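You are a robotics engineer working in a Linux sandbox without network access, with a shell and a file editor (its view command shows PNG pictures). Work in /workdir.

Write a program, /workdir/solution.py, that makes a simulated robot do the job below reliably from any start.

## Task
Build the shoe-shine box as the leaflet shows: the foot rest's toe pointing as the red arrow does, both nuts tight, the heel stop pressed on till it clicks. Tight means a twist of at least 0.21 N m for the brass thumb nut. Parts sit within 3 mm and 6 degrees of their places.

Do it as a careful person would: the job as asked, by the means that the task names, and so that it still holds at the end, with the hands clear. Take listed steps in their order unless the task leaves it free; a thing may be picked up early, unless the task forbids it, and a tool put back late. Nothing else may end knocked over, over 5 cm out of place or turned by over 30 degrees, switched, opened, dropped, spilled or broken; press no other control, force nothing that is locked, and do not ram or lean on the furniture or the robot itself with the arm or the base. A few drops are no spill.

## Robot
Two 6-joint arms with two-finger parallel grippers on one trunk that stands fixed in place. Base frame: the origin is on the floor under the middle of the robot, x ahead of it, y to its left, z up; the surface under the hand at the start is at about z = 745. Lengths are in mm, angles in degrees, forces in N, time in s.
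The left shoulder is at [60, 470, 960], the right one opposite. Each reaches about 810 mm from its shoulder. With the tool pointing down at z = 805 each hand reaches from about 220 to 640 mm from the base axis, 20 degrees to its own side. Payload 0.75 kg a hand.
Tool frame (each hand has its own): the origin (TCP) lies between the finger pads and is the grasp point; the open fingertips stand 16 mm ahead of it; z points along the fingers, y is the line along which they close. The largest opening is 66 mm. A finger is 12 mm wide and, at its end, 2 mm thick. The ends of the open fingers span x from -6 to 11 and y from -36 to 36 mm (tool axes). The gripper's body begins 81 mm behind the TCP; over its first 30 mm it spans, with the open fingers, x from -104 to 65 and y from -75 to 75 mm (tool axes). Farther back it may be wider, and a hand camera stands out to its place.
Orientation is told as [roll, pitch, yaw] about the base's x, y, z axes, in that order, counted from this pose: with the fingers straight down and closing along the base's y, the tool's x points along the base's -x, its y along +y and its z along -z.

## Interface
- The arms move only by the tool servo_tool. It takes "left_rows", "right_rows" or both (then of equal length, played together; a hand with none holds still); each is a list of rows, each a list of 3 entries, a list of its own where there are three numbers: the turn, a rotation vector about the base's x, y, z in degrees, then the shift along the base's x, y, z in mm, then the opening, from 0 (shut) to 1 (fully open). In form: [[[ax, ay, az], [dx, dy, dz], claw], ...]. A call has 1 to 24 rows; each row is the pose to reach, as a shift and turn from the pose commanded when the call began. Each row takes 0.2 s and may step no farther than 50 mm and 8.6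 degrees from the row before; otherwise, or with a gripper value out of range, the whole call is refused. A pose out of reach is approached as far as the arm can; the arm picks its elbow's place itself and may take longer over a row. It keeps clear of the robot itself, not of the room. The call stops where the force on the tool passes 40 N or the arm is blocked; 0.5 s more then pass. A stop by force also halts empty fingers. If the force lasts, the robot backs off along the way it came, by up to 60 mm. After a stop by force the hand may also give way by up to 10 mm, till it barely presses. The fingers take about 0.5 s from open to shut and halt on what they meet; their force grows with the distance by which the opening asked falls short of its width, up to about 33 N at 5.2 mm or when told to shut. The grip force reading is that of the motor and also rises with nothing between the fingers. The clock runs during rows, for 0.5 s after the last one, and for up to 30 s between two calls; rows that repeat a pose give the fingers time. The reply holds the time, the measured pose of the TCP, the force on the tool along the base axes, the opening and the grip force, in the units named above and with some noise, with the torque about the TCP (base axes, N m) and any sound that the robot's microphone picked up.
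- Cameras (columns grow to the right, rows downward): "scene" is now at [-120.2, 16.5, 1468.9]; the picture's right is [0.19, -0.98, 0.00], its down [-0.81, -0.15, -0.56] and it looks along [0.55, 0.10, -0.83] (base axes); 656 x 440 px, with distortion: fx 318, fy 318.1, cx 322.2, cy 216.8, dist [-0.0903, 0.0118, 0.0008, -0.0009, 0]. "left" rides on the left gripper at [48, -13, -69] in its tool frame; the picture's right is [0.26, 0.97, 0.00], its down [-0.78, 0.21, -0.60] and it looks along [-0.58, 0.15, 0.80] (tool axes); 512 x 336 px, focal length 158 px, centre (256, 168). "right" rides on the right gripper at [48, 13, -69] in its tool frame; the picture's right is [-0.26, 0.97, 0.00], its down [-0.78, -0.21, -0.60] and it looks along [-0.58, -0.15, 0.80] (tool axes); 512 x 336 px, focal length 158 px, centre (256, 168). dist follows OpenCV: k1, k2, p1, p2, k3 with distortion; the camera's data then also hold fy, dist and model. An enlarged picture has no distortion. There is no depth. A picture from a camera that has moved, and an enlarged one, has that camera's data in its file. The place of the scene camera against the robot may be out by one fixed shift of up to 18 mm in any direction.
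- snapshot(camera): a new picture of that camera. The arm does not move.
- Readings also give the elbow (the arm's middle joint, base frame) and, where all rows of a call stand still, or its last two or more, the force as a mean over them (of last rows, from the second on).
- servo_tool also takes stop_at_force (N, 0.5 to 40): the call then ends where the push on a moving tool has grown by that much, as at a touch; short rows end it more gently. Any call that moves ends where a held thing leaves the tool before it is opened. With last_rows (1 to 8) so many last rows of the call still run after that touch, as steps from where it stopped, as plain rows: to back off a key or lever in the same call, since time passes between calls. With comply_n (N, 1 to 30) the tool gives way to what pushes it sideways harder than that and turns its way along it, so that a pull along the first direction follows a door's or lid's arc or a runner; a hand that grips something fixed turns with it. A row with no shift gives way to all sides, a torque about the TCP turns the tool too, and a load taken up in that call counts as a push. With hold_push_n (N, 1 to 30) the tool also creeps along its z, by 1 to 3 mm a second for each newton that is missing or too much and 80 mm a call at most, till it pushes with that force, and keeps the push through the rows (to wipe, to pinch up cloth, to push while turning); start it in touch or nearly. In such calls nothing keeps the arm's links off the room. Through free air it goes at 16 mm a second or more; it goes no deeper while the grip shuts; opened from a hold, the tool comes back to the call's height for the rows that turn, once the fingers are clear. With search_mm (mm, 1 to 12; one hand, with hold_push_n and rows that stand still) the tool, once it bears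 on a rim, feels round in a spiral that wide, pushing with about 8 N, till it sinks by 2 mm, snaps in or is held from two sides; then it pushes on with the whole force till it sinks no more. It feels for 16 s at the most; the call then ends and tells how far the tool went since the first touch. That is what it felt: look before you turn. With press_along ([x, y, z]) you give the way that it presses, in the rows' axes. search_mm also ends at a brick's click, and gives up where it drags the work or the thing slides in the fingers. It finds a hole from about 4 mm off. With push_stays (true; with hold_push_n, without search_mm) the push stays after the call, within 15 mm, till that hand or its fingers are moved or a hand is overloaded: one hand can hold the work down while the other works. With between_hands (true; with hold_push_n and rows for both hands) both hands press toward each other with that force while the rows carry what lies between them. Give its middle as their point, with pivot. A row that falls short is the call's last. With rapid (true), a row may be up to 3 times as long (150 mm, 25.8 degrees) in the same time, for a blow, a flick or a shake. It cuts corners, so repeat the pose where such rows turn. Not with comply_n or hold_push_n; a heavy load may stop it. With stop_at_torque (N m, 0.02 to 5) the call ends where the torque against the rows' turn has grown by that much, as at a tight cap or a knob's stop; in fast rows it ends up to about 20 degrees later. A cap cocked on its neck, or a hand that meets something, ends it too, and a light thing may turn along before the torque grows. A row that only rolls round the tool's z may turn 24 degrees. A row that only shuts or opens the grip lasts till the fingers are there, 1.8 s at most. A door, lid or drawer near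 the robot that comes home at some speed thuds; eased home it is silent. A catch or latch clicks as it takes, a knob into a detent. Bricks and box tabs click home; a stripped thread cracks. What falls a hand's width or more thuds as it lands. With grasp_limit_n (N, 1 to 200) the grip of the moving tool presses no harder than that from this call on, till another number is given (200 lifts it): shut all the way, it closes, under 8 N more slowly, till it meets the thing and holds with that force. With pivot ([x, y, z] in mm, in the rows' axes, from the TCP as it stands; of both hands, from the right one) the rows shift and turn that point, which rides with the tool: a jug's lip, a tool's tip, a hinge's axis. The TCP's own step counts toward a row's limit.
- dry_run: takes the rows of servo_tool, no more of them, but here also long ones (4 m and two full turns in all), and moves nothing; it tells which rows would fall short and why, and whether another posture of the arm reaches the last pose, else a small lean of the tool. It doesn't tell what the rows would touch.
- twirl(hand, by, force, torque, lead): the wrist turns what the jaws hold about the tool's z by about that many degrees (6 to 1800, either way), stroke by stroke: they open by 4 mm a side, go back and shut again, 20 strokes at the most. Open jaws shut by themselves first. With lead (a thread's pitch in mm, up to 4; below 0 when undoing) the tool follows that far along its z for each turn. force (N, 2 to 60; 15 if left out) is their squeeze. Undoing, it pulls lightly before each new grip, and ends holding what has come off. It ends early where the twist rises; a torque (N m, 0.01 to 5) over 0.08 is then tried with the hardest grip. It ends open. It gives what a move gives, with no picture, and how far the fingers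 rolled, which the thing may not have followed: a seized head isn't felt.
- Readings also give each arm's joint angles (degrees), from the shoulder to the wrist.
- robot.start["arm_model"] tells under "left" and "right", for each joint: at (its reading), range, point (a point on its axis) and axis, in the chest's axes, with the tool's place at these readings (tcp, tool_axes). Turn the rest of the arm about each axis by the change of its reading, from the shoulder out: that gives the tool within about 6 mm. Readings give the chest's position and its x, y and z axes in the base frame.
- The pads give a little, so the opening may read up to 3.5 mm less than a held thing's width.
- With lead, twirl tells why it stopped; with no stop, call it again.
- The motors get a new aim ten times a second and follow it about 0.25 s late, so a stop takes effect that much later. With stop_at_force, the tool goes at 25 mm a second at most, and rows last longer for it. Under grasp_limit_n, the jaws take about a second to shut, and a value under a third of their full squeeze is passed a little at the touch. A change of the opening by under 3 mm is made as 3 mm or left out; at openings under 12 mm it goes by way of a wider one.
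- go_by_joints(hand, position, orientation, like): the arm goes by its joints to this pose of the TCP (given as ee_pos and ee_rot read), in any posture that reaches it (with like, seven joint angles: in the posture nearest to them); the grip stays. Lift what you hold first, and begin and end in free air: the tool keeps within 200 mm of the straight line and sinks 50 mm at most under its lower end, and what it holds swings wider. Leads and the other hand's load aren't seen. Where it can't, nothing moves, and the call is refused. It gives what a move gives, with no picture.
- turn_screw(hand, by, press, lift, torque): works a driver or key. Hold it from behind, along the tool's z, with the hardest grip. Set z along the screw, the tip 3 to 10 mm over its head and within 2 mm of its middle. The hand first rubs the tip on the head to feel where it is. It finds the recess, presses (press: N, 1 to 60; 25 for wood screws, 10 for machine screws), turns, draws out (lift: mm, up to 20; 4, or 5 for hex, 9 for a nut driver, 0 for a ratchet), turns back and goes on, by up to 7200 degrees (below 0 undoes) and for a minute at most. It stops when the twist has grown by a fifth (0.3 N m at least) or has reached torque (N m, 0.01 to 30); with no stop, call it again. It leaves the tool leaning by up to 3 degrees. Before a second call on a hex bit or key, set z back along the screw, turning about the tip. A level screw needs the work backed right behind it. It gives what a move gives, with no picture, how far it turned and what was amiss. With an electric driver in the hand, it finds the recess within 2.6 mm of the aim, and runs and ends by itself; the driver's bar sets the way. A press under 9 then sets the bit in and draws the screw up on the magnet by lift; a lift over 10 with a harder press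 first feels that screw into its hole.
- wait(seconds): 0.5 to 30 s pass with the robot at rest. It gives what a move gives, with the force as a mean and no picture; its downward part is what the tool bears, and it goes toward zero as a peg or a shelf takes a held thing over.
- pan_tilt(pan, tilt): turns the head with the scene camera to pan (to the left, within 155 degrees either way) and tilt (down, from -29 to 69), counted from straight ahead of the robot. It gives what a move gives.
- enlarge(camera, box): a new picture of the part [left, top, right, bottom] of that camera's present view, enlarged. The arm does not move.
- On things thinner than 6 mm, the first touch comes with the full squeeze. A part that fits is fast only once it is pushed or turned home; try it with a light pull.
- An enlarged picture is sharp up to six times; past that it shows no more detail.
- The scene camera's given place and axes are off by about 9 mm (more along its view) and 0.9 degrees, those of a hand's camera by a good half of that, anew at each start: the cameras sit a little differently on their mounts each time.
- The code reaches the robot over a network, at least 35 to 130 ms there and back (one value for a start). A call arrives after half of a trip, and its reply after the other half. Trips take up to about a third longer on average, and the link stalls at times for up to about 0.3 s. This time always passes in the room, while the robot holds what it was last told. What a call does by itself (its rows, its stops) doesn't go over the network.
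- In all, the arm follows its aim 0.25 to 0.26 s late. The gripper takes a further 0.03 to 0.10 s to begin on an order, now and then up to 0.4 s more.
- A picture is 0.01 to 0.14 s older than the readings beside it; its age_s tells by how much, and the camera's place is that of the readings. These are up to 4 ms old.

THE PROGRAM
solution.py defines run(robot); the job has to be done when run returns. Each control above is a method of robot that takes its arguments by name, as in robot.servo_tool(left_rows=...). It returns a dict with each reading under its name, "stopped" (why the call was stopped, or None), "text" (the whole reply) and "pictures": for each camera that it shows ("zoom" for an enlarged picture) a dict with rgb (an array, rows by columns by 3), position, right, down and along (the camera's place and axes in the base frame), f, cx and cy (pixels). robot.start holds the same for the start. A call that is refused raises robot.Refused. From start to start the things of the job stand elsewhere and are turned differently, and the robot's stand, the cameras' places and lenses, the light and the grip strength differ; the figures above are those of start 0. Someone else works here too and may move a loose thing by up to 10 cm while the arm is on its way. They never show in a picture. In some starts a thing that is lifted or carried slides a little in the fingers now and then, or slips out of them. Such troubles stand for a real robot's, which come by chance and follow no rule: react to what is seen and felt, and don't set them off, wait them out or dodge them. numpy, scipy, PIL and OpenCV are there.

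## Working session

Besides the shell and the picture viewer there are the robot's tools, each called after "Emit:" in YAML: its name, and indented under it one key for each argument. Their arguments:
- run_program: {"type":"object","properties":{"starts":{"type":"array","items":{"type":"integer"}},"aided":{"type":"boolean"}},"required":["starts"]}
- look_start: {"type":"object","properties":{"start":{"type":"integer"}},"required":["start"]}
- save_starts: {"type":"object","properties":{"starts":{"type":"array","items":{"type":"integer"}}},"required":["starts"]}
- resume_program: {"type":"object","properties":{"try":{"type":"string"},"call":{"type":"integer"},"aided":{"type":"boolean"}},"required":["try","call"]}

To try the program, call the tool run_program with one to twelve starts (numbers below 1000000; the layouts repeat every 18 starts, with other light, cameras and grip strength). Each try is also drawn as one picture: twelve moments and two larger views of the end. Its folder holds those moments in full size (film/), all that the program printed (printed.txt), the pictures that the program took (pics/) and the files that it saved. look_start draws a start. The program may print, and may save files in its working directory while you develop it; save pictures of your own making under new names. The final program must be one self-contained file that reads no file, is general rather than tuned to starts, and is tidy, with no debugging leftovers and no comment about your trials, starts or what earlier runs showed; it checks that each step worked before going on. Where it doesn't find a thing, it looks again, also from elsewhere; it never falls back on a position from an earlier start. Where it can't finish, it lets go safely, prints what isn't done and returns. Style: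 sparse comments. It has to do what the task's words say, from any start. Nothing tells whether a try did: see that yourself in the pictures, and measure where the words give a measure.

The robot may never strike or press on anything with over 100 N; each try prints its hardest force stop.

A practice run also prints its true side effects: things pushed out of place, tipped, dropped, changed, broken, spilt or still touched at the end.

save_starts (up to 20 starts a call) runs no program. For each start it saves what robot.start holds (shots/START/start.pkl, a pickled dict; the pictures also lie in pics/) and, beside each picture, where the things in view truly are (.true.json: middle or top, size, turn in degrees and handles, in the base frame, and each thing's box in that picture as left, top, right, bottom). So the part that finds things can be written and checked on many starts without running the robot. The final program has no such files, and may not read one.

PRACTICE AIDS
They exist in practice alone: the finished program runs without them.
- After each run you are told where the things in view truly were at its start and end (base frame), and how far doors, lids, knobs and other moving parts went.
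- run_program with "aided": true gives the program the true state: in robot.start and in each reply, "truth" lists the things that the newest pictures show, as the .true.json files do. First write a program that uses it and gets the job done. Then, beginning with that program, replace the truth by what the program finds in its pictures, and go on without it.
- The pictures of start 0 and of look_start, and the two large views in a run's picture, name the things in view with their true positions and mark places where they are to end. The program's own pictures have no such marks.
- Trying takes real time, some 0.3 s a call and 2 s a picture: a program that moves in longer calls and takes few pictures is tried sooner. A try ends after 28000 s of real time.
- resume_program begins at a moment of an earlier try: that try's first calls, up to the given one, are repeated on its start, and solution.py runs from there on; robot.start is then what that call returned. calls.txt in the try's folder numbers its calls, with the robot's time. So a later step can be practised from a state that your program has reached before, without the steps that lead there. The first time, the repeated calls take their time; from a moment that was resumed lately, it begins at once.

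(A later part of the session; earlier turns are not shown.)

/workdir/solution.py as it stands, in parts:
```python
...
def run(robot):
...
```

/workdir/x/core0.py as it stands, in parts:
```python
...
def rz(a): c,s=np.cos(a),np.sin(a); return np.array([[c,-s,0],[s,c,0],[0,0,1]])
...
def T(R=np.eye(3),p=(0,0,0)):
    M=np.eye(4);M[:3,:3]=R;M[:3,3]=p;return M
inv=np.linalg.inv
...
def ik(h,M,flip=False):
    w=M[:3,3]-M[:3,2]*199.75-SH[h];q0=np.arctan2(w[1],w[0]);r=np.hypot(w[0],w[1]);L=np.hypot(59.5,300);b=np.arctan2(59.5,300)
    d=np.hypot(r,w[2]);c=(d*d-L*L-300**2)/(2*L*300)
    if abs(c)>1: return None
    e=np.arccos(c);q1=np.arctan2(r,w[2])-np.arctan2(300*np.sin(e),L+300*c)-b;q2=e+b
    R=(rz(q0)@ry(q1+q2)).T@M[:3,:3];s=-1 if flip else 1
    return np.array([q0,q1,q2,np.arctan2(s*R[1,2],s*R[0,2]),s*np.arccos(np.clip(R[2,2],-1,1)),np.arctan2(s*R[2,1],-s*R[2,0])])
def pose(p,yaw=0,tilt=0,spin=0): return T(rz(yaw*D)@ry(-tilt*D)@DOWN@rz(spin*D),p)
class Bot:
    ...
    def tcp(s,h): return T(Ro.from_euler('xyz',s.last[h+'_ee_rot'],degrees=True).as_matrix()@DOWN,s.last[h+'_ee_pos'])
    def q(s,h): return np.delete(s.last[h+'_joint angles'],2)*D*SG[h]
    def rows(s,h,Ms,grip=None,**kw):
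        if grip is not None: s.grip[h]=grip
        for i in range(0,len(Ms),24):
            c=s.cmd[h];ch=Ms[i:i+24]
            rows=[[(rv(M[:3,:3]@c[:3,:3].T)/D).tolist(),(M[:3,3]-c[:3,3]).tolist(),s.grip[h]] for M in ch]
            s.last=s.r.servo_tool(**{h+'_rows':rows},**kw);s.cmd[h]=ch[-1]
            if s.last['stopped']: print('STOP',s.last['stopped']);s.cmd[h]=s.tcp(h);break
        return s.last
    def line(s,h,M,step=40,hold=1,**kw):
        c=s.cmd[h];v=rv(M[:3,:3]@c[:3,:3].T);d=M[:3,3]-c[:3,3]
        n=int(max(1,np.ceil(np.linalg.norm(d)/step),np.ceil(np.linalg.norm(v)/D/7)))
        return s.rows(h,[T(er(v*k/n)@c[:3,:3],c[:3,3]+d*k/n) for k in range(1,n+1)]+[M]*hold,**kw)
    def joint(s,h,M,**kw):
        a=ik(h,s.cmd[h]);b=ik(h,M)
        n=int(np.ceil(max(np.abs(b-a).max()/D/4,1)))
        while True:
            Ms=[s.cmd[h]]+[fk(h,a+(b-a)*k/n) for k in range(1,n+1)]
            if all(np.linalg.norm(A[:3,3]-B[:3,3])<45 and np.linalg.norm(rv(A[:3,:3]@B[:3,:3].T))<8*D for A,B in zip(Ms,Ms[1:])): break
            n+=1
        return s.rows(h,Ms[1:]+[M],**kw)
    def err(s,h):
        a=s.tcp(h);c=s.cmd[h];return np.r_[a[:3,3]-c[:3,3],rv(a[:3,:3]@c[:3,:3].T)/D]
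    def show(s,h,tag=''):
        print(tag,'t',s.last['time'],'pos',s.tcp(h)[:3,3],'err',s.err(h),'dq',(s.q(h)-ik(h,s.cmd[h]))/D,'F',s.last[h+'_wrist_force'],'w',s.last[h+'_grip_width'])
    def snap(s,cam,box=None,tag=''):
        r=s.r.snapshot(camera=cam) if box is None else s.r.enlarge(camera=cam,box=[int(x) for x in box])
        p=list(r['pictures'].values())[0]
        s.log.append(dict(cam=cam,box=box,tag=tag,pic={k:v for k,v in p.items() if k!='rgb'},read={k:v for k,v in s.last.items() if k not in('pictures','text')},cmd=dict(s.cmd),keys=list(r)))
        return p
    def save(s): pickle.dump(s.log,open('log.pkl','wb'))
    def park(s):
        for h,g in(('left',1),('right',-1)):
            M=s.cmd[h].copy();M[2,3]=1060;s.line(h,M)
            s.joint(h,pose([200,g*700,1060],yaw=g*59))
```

```bash
cd /workdir; cat > m.py <<'E'
import sys,cv2,numpy as np
# montage: m.py out cols scale files...
out,c,s=sys.argv[1],int(sys.argv[2]),float(sys.argv[3])
ims=[cv2.imread(f) for f in sys.argv[4:]]
ims=[cv2.resize(i,None,fx=s,fy=s,interpolation=cv2.INTER_AREA if s<1 else cv2.INTER_CUBIC) for i in ims]
H=max(i.shape[0] for i in ims);W=max(i.shape[1] for i in ims)
ims=[cv2.copyMakeBorder(i,0,H-i.shape[0],0,W-i.shape[1],0) for i in ims]
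while len(ims)%c: ims.append(ims[0]*0)
cv2.imwrite('v/'+out+'.png',np.vstack([np.hstack(ims[i:i+c]) for i in range(0,len(ims),c)]))
E
ls runs/003_start7/pics | grep png; cd runs; python3 - <<'E'
import subprocess,glob
f=lambda s:sorted(glob.glob(f'runs/003_start{s}/pics/*.png',root_dir='..'))
subprocess.run(['python3','m.py','a','2','1',f(7)[3],f(7)[4],f(1)[4],f(12)[4]],cwd='..')
E
```

```text
000_left.png
000_right.png
000_scene.png
010_scene.png
011_zoom.png
012_zoom.png
013_zoom.png
014_zoom.png
015_zoom.png
016_zoom.png
017_zoom.png
018_zoom.png
```

View /workdir/v/a.png

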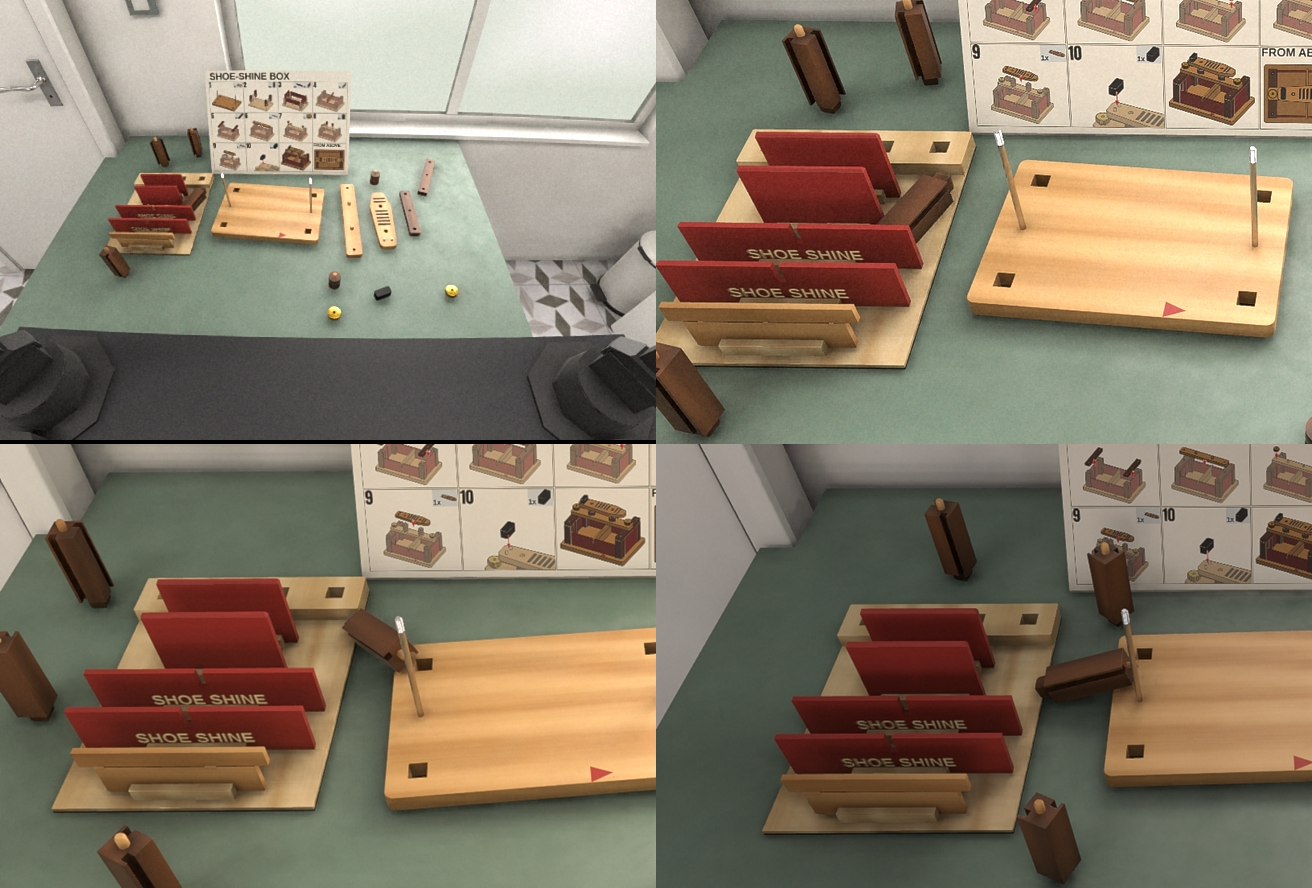

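```bash
cd /workdir; cat >> x/core0.py <<'E'
def camT(h):
    s=1 if h=='left' else -1
    r=np.array([.2565*s,.9665,0]);a=np.array([-.578,.1535*s,.8015]);a/=np.linalg.norm(a);r-=a*(r@a);r/=np.linalg.norm(r)
    return T(np.c_[r,np.cross(a,r),a],[48,-13*s,-69])
def look(b,h,P,half,tag=''):
    C=b.tcp(h)@camT(h);p=inv(C)@np.r_[P,1];u=256+157.8*p[0]/p[2];v=168+157.8*p[1]/p[2];w=max(28,157.8*half/p[2]*1.15+12)
    w=min(w,168);W=w*512/336;u=np.clip(u,W,512-W);v=np.clip(v,w,336-w)
    return b.snap(h,[u-W,v-w,u+W,v+w],tag)
def view(b,h,P,half,yaw,tilt,spin,dist,tag='',ahead=.25):
    R=pose([0,0,0],yaw,tilt,spin)[:3,:3];d=R@np.array([-ahead,0,1]);d/=np.linalg.norm(d)
    M=T(R,np.array(P)-d*dist-R@camT(h)[:3,3]);q=ik(h,M)
    if q is None or abs(q[5])>170*D or q[2]<5*D or abs(q[4])>120*D or q[1]>68*D: print('skip',tag,yaw,tilt,spin);return
    b.joint(h,M);return look(b,h,P,half,tag)
E
cat x/core0.py > solution.py; cat >> solution.py <<'E'
def run(robot):
    b=Bot(robot);b.park();robot.pan_tilt(pan=0,tilt=48)
    b.snap('scene',tag='all')
    h='left'
    b.snap(h,tag='open');b.snap(h,[150,90,362,230],'open')
    for g in (.5,0.,1.):
        b.rows(h,[b.cmd[h]]*3,grip=g);b.snap(h,tag='g');b.snap(h,[150,90,362,230],'g')
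    b.joint(h,pose([400,250,1000],-30))
    for tilt,spin in ((0,0),(0,90),(0,-90),(0,165),(35,0),(20,60)):
        view(b,h,[424,205,830],45,-36,tilt,spin,165,'post')
    b.joint(h,pose([400,350,1000],-10))
    for tilt,spin in ((0,0),(0,90),(0,-90),(0,165),(35,0)):
        view(b,h,[520,390,780],150,-10,tilt,spin,290,'rack')
    b.joint(h,pose([300,400,1000],-10))
    view(b,h,[404,390,780],90,-10,40,0,200,'div')
    b.joint(h,pose([300,300,1020],-40))
    for tilt,spin in ((0,0),(10,90),(10,-90),(35,0),(35,40),(35,-40),(45,0)):
        view(b,h,[450,6,760],160,-50,tilt,spin,320,'floor')
    b.joint(h,pose([200,700,1060],59))
    h='right'
    b.snap(h,tag='open');b.snap(h,[150,90,362,230],'open')
    for g in (.5,0.,1.):
        b.rows(h,[b.cmd[h]]*3,grip=g);b.snap(h,tag='g');b.snap(h,[150,90,362,230],'g')
    b.joint(h,pose([400,-400,1000],10))
    for tag,P,half,dist in(('pillar',[390,-298,767],30,160),('nut',[420,-240,752],25,150),('heel',[500,-500,755],40,160),('rail',[513,-398,752],90,190),('rest',[708,-248,756],105,200),('bridge',[463,-159,757],135,260)):
        yaw=np.arctan2(P[1]+470,P[0]-60)/D
        for tilt,spin in ((0,0),(10,90),(35,0),(30,-70)):
            view(b,h,P,half,yaw,tilt,spin,dist,tag)
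        M=b.cmd[h].copy();M[2,3]+=70;b.line(h,M)
    b.joint(h,pose([300,-300,1020],40))
    for tilt,spin in ((0,0),(10,90),(10,-90),(35,0),(35,40),(35,-40),(45,0)):
        view(b,h,[450,6,760],160,50,tilt,spin,320,'floor')
    b.save()
E
cat > L.py <<'E'
import pickle,glob,cv2,numpy as np,os
def load(run):
    d=glob.glob('/workdir/runs/'+run+'*')[0]
    L=pickle.load(open(d+'/log.pkl','rb'));fs=[f for f in sorted(glob.glob(d+'/pics/*.png'),key=lambda f:int(os.path.basename(f).split('_')[0])) if '/000_' not in f]
    assert len(fs)==len(L),(len(fs),len(L))
    for l,f in zip(L,fs): l['f']=f
    return L
def mont(ims,c,s=1,out='a'):
    ims=[cv2.imread(i) if isinstance(i,str) else i for i in ims]
    ims=[cv2.resize(i,None,fx=s,fy=s,interpolation=cv2.INTER_AREA if s<1 else cv2.INTER_CUBIC) for i in ims]
    H=max(i.shape[0] for i in ims);W=max(i.shape[1] for i in ims)
    ims=[cv2.copyMakeBorder(i,0,H-i.shape[0],0,W-i.shape[1],0) for i in ims]
    while len(ims)%c: ims.append(ims[0]*0)
    cv2.imwrite('/workdir/v/'+out+'.png',np.vstack([np.hstack(ims[i:i+c]) for i in range(0,len(ims),c)]))
E
```

```text
(no output)
```

Emit:
run_program:
  starts: [0]

```text
start 0: the program ran to its end; ended at 389 s after 165 calls; force stops 0; side effects: none; picture: runs/004_start0/film.png
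truly, at the start (base frame, mm): shine box floor middle [450.0, 6.0, 817.0], turned 5.0 degrees; grooved corner post middle [634.0, 198.0, 800.0], turned -123.0 degrees; grooved corner post middle [731.0, 453.0, 800.0], turned -158.0 degrees; grooved corner post middle [424.0, 205.0, 800.0], turned -22.0 degrees; grooved corner post middle [529.0, 477.0, 806.0], turned 8.0 degrees; notched side wall middle [451.0, 390.0, 778.0], turned -90.0 degrees; tall end wall middle [545.0, 390.0, 792.0], turned -90.0 degrees; notched side wall middle [498.0, 390.0, 778.0], turned -90.0 degrees; tall end wall middle [592.0, 390.0, 792.0], turned -90.0 degrees; eared divider middle [404.0, 390.0, 778.0], turned -90.0 degrees; cross rail middle [637.0, -339.0, 752.0], turned 96.0 degrees; turned pillar middle [390.0, -298.0, 767.0], turned -83.0 degrees; cross rail middle [513.0, -398.0, 752.0], turned -87.0 degrees; turned pillar middle [475.0, -336.0, 767.0], turned 180.0 degrees; long bridge bar middle [463.0, -159.0, 757.0], turned -3.0 degrees; sole-shaped foot rest middle [708.0, -248.0, 756.0], turned -175.0 degrees
truly, at the end (base frame, mm): shine box floor middle [450.0, 6.0, 817.0], turned 5.0 degrees; grooved corner post middle [634.0, 198.0, 800.0], turned -123.0 degrees; grooved corner post middle [731.0, 453.0, 800.0], turned -158.0 degrees; grooved corner post middle [424.0, 205.0, 800.0], turned -22.0 degrees; grooved corner post middle [529.0, 477.0, 806.0], turned 8.0 degrees; notched side wall middle [451.0, 390.0, 778.0], turned -90.0 degrees; tall end wall middle [545.0, 390.0, 792.0], turned -90.0 degrees; notched side wall middle [498.0, 390.0, 778.0], turned -90.0 degrees; tall end wall middle [592.0, 390.0, 792.0], turned -90.0 degrees; eared divider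 middle [404.0, 390.0, 778.0], turned -90.0 degrees; cross rail middle [637.0, -339.0, 752.0], turned 96.0 degrees; turned pillar middle [390.0, -298.0, 767.0], turned -83.0 degrees; cross rail middle [513.0, -398.0, 752.0], turned -87.0 degrees; long bridge bar middle [463.0, -159.0, 757.0], turned -3.0 degrees; sole-shaped foot rest middle [708.0, -248.0, 756.0], turned -175.0 degrees; brass thumb nut middle [365.0, -441.0, 753.0], turned -52.0 degrees
skip floor -50 0 0
skip rest 18.91108007456386 0 0
skip rest 18.91108007456386 10 90
skip floor 50 0 0
```

```bash
cd /workdir; python3 - <<'E'
from L import *
L=load('004')
print([(i,l['tag']) for i,l in enumerate(L)])
mont([l['f'] for l in L[1:9]],4,.75,'a')
mont([l['f'] for l in L if l['tag']=='post'],3,1,'b')
mont([l['f'] for l in L if l['tag'] in('rack','div')],3,1,'c')
E
```

```text
[(0, 'all'), (1, 'open'), (2, 'open'), (3, 'g'), (4, 'g'), (5, 'g'), (6, 'g'), (7, 'g'), (8, 'g'), (9, 'post'), (10, 'post'), (11, 'post'), (12, 'post'), (13, 'post'), (14, 'post'), (15, 'rack'), (16, 'rack'), (17, 'rack'), (18, 'rack'), (19, 'rack'), (20, 'div'), (21, 'floor'), (22, 'floor'), (23, 'floor'), (24, 'floor'), (25, 'floor'), (26, 'floor'), (27, 'open'), (28, 'open'), (29, 'g'), (30, 'g'), (31, 'g'), (32, 'g'), (33, 'g'), (34, 'g'), (35, 'pillar'), (36, 'pillar'), (37, 'pillar'), (38, 'pillar'), (39, 'nut'), (40, 'nut'), (41, 'nut'), (42, 'nut'), (43, 'heel'), (44, 'heel'), (45, 'heel'), (46, 'heel'), (47, 'rail'), (48, 'rail'), (49, 'rail'), (50, 'rail'), (51, 'rest'), (52, 'rest'), (53, 'bridge'), (54, 'bridge'), (55, 'bridge'), (56, 'bridge'), (57, 'floor'), (58, 'floor'), (59, 'floor'), (60, 'floor'), (61, 'floor'), (62, 'floor')]
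```

View /workdir/v/a.png

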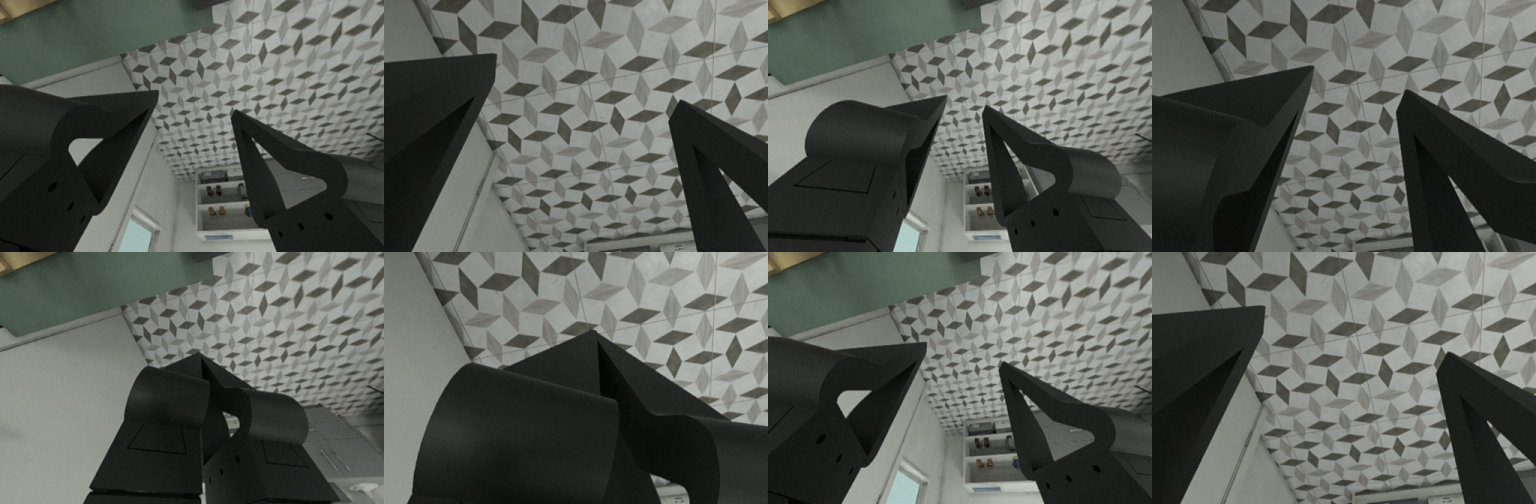

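View /workdir/v/b.png

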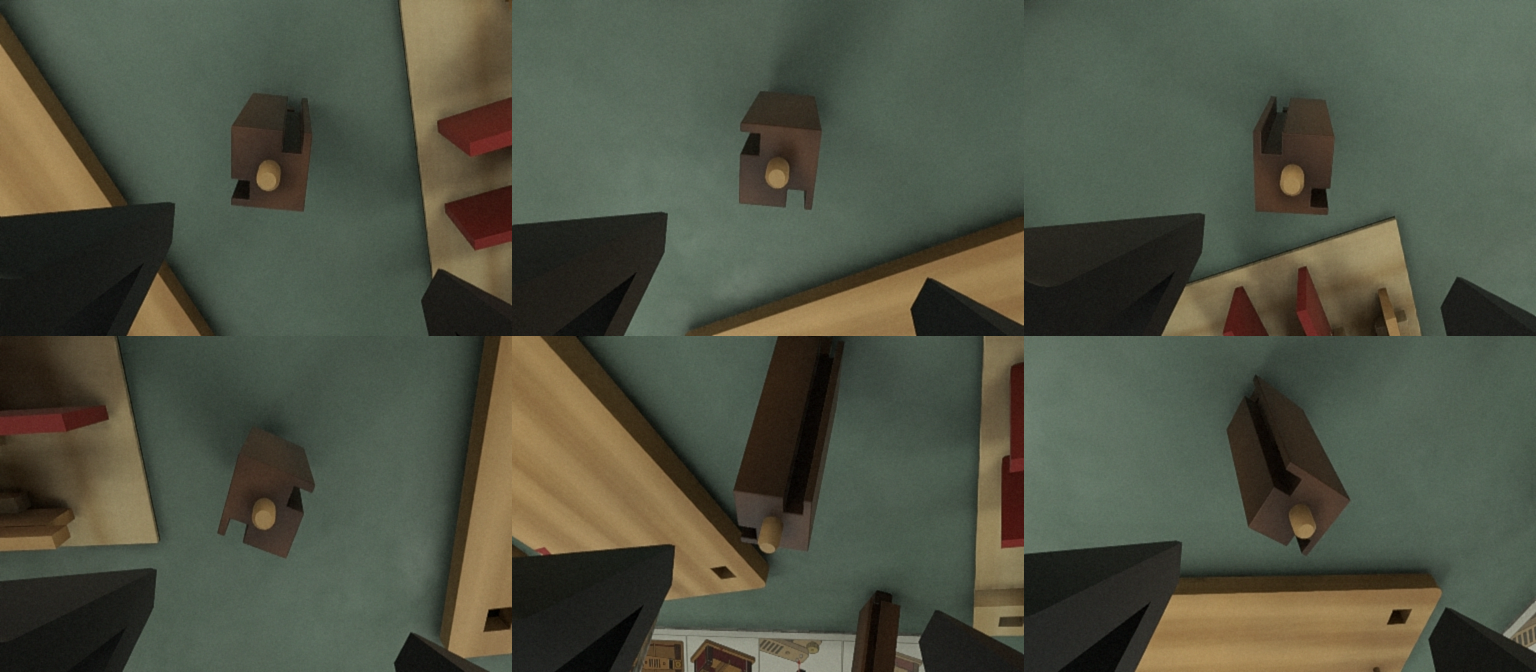

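View /workdir/v/c.png

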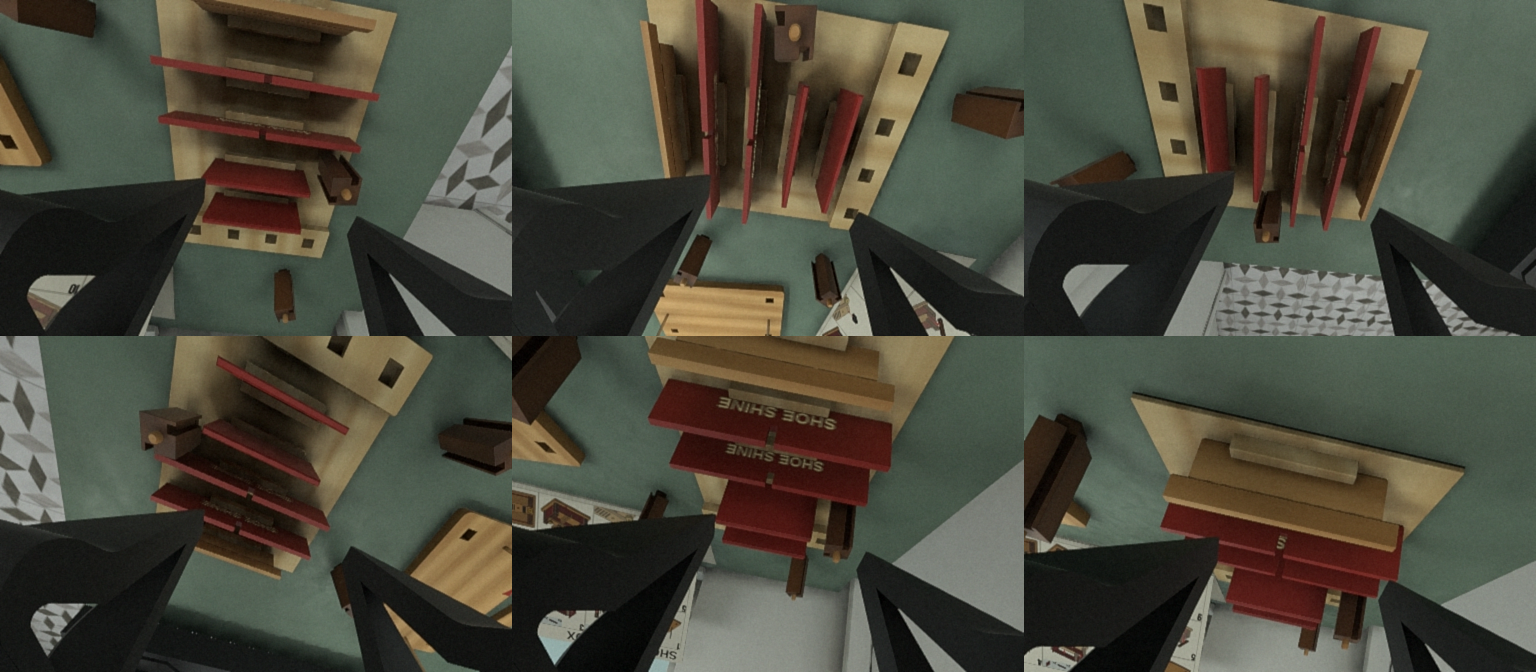

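```bash
cd /workdir; python3 - <<'E'
from L import *
L=load('004')
mont([L[i]['f'] for i in (35,37,39,41,43,45)],3,1,'a')
mont([L[i]['f'] for i in (48,49,51,52,54,55)],3,1,'b')
mont([L[i]['f'] for i in (21,23,25,57,59,62)],3,1,'c')
E
```

```text
(no output)
```

View /workdir/v/a.png

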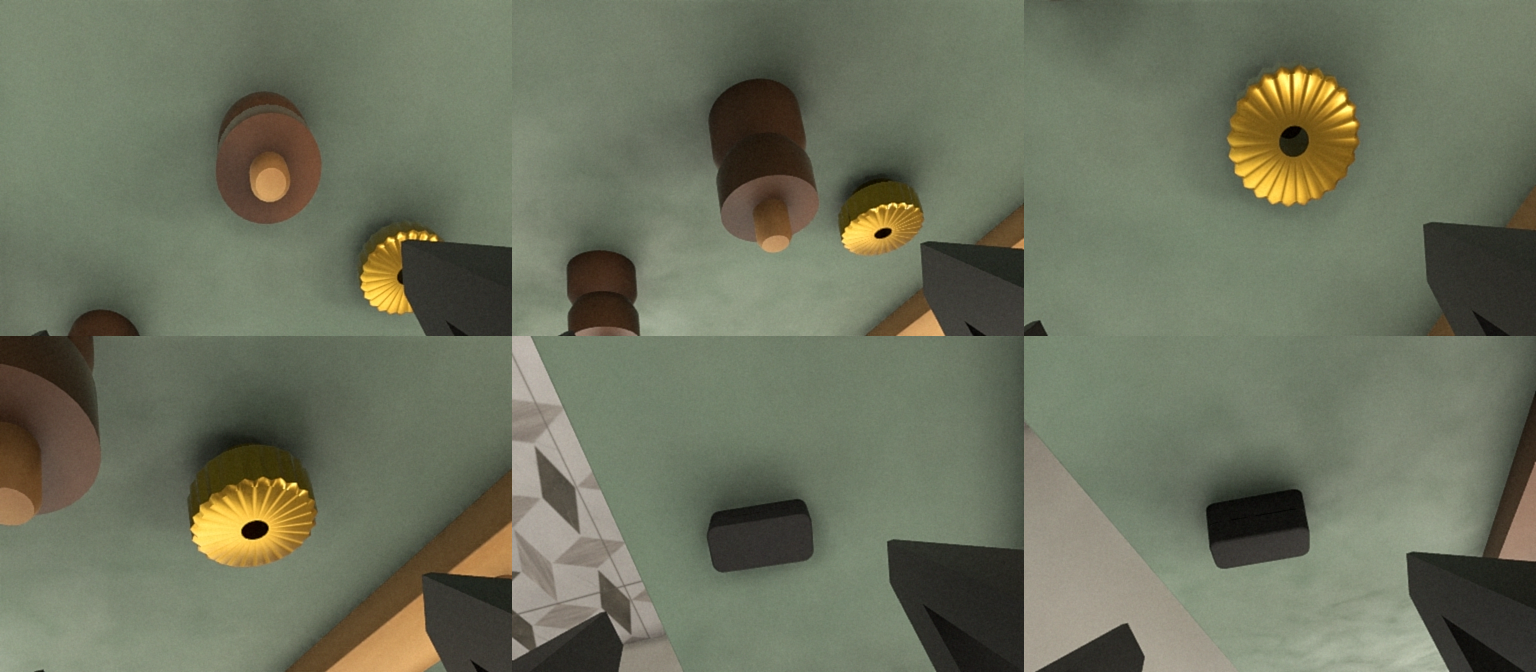

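View /workdir/v/b.png

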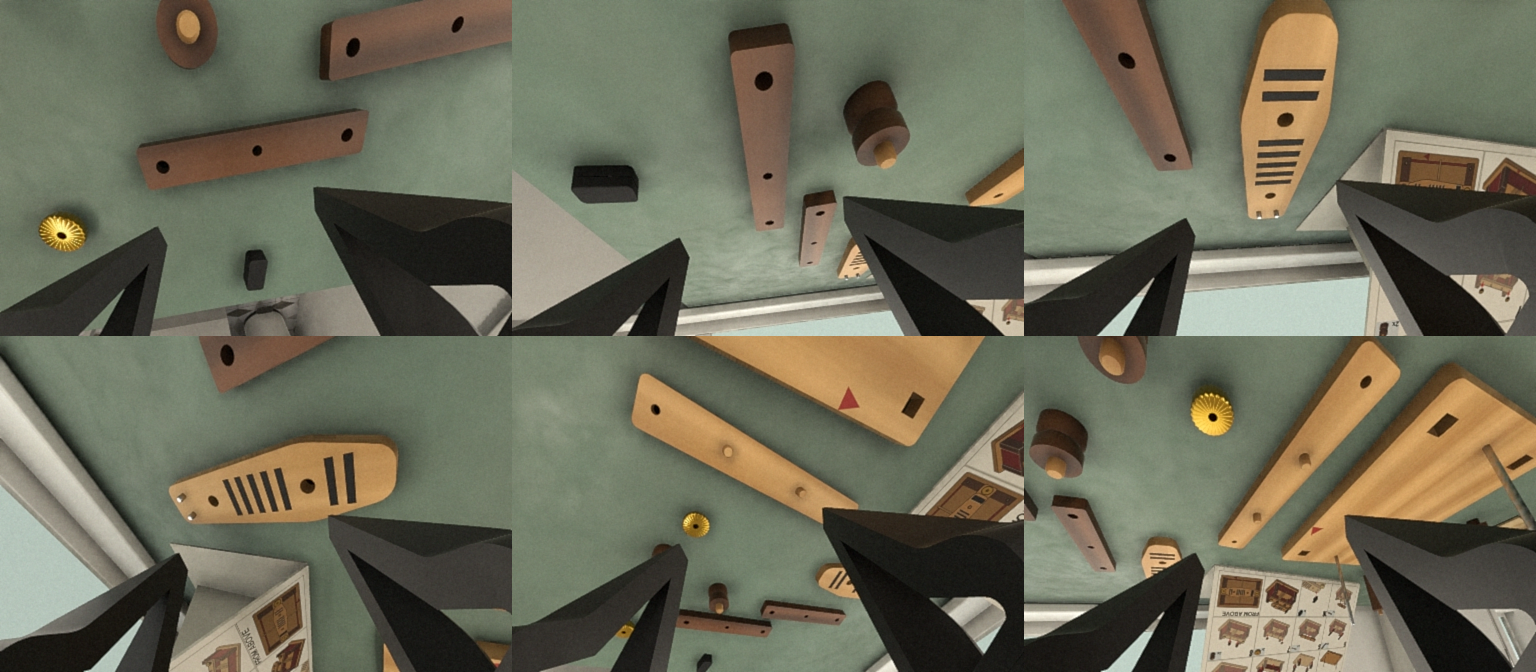

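View /workdir/v/c.png

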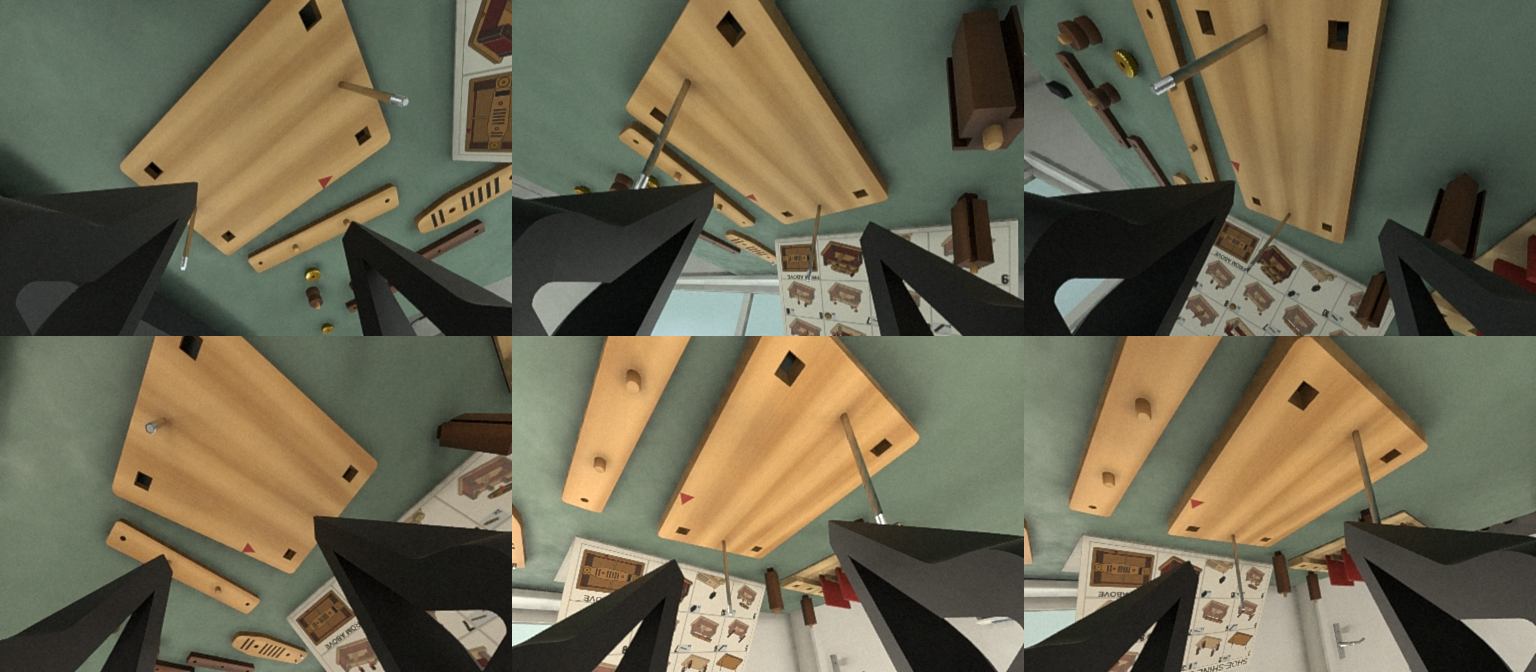

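```bash
cd /workdir; cat x/core0.py > solution.py; cat >> solution.py <<'E'
def run(robot):
    b=Bot(robot);b.park();robot.pan_tilt(pan=0,tilt=48)
    h='left'
    P=np.array([450,6,0])+rz(5*D)@[-110,0,830]
    b.joint(h,pose(P+[0,0,110],-60));b.line(h,pose(P,-60));b.show(h)
    b.snap(h);b.snap('scene',[260,190,400,290])
    b.rows(h,[b.cmd[h]]*4,grip=0);b.show(h,'shut');print(b.last[h+'_grip_force'])
    b.snap('scene',[260,190,400,290])
    for k in range(4):
        b.line(h,T(p=[-18,18,0])@b.cmd[h],step=8);b.show(h,'drag')
    b.snap('scene',[240,190,400,300])
    for k in range(3):
        b.line(h,T(p=[0,0,8])@b.cmd[h],step=8);b.show(h,'lift')
    b.snap('scene',[240,190,400,300])
    b.line(h,T(p=[0,0,-24])@b.cmd[h],step=8)
    b.rows(h,[b.cmd[h]]*3,grip=1)
    b.line(h,T(p=[0,0,110])@b.cmd[h])
    M=pose([300,330,900],-30);b.joint(h,M)
    for d in ([1,0,0],)*6+([-1,0,0],)*6+([0,1,0],)*6+([0,-1,0],)*6+([0,0,-2],)*5+([0,0,2],)*5:
        b.line(h,T(p=d)@b.cmd[h],hold=0);print(d,b.last['time'],b.err(h),(b.q(h)-ik(h,b.cmd[h]))/D,b.last[h+'_wrist_force'])
    b.snap('scene')
    b.save()
E
```

```text
(no output)
```

Emit:
run_program:
  starts: [0]

```text
start 0: the program ran to its end; ended at 72 s after 62 calls; force stops 0; side effects: none; picture: runs/005_start0/film.png
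truly, at the start (base frame, mm): shine box floor middle [450.0, 6.0, 817.0], turned 5.0 degrees; grooved corner post middle [634.0, 198.0, 800.0], turned -123.0 degrees; grooved corner post middle [731.0, 453.0, 800.0], turned -158.0 degrees; grooved corner post middle [424.0, 205.0, 800.0], turned -22.0 degrees; grooved corner post middle [529.0, 477.0, 806.0], turned 8.0 degrees; notched side wall middle [451.0, 390.0, 778.0], turned -90.0 degrees; tall end wall middle [545.0, 390.0, 792.0], turned -90.0 degrees; notched side wall middle [498.0, 390.0, 778.0], turned -90.0 degrees; tall end wall middle [592.0, 390.0, 792.0], turned -90.0 degrees; eared divider middle [404.0, 390.0, 778.0], turned -90.0 degrees; cross rail middle [637.0, -339.0, 752.0], turned 96.0 degrees; turned pillar middle [390.0, -298.0, 767.0], turned -83.0 degrees; cross rail middle [513.0, -398.0, 752.0], turned -87.0 degrees; turned pillar middle [475.0, -336.0, 767.0], turned 180.0 degrees; long bridge bar middle [463.0, -159.0, 757.0], turned -3.0 degrees; sole-shaped foot rest middle [708.0, -248.0, 756.0], turned -175.0 degrees
truly, at the end (base frame, mm): shine box floor middle [374.0, 27.0, 817.0], turned -20.0 degrees; grooved corner post middle [634.0, 198.0, 800.0], turned -123.0 degrees; grooved corner post middle [731.0, 453.0, 800.0], turned -158.0 degrees; grooved corner post middle [424.0, 205.0, 800.0], turned -22.0 degrees; notched side wall middle [451.0, 390.0, 778.0], turned -90.0 degrees; tall end wall middle [545.0, 390.0, 792.0], turned -90.0 degrees; notched side wall middle [498.0, 390.0, 778.0], turned -90.0 degrees; tall end wall middle [592.0, 390.0, 792.0], turned -90.0 degrees; eared divider middle [404.0, 390.0, 778.0], turned -90.0 degrees; cross rail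 middle [637.0, -339.0, 752.0], turned 96.0 degrees; turned pillar middle [390.0, -298.0, 767.0], turned -83.0 degrees; cross rail middle [513.0, -398.0, 752.0], turned -87.0 degrees; turned pillar middle [475.0, -336.0, 767.0], turned 180.0 degrees; long bridge bar middle [463.0, -159.0, 757.0], turned -3.0 degrees; sole-shaped foot rest middle [708.0, -248.0, 756.0], turned -175.0 degrees; brass thumb nut middle [413.0, -242.0, 753.0], turned -177.0 degrees
, 0] 54.4 [ 0.4   1.1   3.3  -0.59  0.57  0.3 ] [ 0.86 -0.29 -0.45 -1.    0.94  1.06] [3.2, -1.5, -0.2]
[0, 1, 0] 55.2 [ 0.    0.3   3.1  -0.59  0.57  0.3 ] [ 0.58 -0.2  -0.45 -1.    0.95  0.88] [2.9, -1.8, -0.4]
[0, 1, 0] 56.0 [-0.1  -0.6   3.   -0.54  0.66  0.3 ] [ 0.4  -0.11 -0.55 -1.    0.96  0.7 ] [2.9, -1.1, -0.6]
[0, 1, 0] 56.8 [ 0.1  -1.4   3.8  -0.64  0.48  0.3 ] [ 0.32 -0.22 -0.55 -1.    0.97  0.62] [1.8, -2.5, -0.4]
[0, 1, 0] 57.5 [-0.6  -1.4   3.2  -0.59  0.57  0.2 ] [ 0.24 -0.23 -0.44 -1.    0.98  0.54] [2.7, -0.9, 0.5]
[0, 1, 0] 58.3 [-0.3  -0.8   3.3  -0.54  0.66  0.2 ] [ 0.36 -0.25 -0.54 -0.9   0.99  0.76] [3.1, -2.1, -1.0]
[0, 1, 0] 59.1 [-0.9  -1.2   3.3  -0.54  0.66  0.2 ] [ 0.28 -0.16 -0.44 -0.9   0.99  0.68] [3.1, -2.6, -0.4]
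[0, -1, 0] 59.9 [-1.    0.    3.1  -0.54  0.66  0.2 ] [ 0.46 -0.35 -0.34 -0.9   0.99  0.86] [2.8, -1.9, 0.3]
[0, -1, 0] 60.7 [-1.    1.    3.1  -0.54  0.66  0.2 ] [ 0.64 -0.43 -0.24 -1.    0.98  1.04] [2.1, -1.1, -0.9]
[0, -1, 0] 61.5 [-1.2   2.    3.1  -0.54  0.66  0.2 ] [ 0.82 -0.52 -0.15 -1.    0.97  1.22] [0.3, -0.7, -0.7]
[0, -1, 0] 62.3 [-1.5   2.2   3.2  -0.54  0.66  0.1 ] [ 0.9  -0.61 -0.05 -1.    0.96  1.3 ] [0.4, 0.5, -0.9]
[0, -1, 0] 63.1 [-1.9   2.5   3.2  -0.54  0.66  0.2 ] [ 0.88 -0.7   0.05 -1.    0.95  1.28] [-0.1, 1.1, -0.4]
[0, -1, 0] 63.9 [-2.3   2.6   3.   -0.54  0.66  0.2 ] [ 0.86 -0.79  0.15 -1.    0.94  1.26] [0.0, 0.6, -0.5]
[0, 0, -2] 64.7 [-1.3   1.9   4.9  -0.69  0.4   0.2 ] [ 0.76 -0.92 -0.05 -1.    1.07  1.16] [-1.5, 1.0, 1.5]
[0, 0, -2] 65.5 [-0.7   1.7   6.1  -0.74  0.31  0.2 ] [ 0.76 -1.06 -0.24 -1.    1.2   1.16] [-0.8, 1.0, -0.2]
[0, 0, -2] 66.3 [ 0.3   1.1   7.6  -0.89  0.05  0.2 ] [ 0.76 -1.2  -0.43 -1.    1.24  1.16] [0.2, -0.3, 0.6]
[0, 0, -2] 67.1 [ 1.1   0.5   8.4  -0.94 -0.03  0.2 ] [ 0.76 -1.15 -0.62 -1.    1.37  1.16] [0.9, 0.2, 1.3]
[0, 0, -2] 67.9 [ 0.9   0.6   8.5  -0.99 -0.12  0.2 ] [ 0.76 -1.3  -0.51 -1.    1.31  1.16] [0.7, -0.2, 0.8]
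[0, 0, 2] 68.7 [ 0.7   0.7   6.4  -0.94 -0.03  0.2 ] [ 0.76 -1.05 -0.32 -1.    0.87  1.16] [0.8, 0.6, 0.0]
[0, 0, 2] 69.5 [-0.8   1.4   4.3  -0.74  0.31  0.2 ] [ 0.76 -0.8  -0.13 -1.    0.84  1.16] [-0.4, -0.5, -0.8]
[0, 0, 2] 70.2 [-2.1   2.2   2.5  -0.49  0.75  0.2 ] [ 0.76 -0.56  0.06 -1.    0.9   1.16] [1.0, 0.8, -1.3]
[0, 0, 2] 71.0 [-3.3   3.    0.6  -0.29  1.09  0.21] [ 0.76 -0.32  0.25 -1.    0.87  1.16] [1.6, 1.4, -2.5]
[0, 0, 2] 71.8 [-4.2   3.4  -0.3  -0.24  1.18  0.21] [ 0.76 -0.29  0.45 -0.9   0.84  1.16] [0.0, 1.0, -3.3]
```

```bash
cd /workdir; python3 - <<'E'
from L import *
L=load('005')
mont([l['f'] for l in L],3,.7,'a')
E
```

```text
(no output)
```

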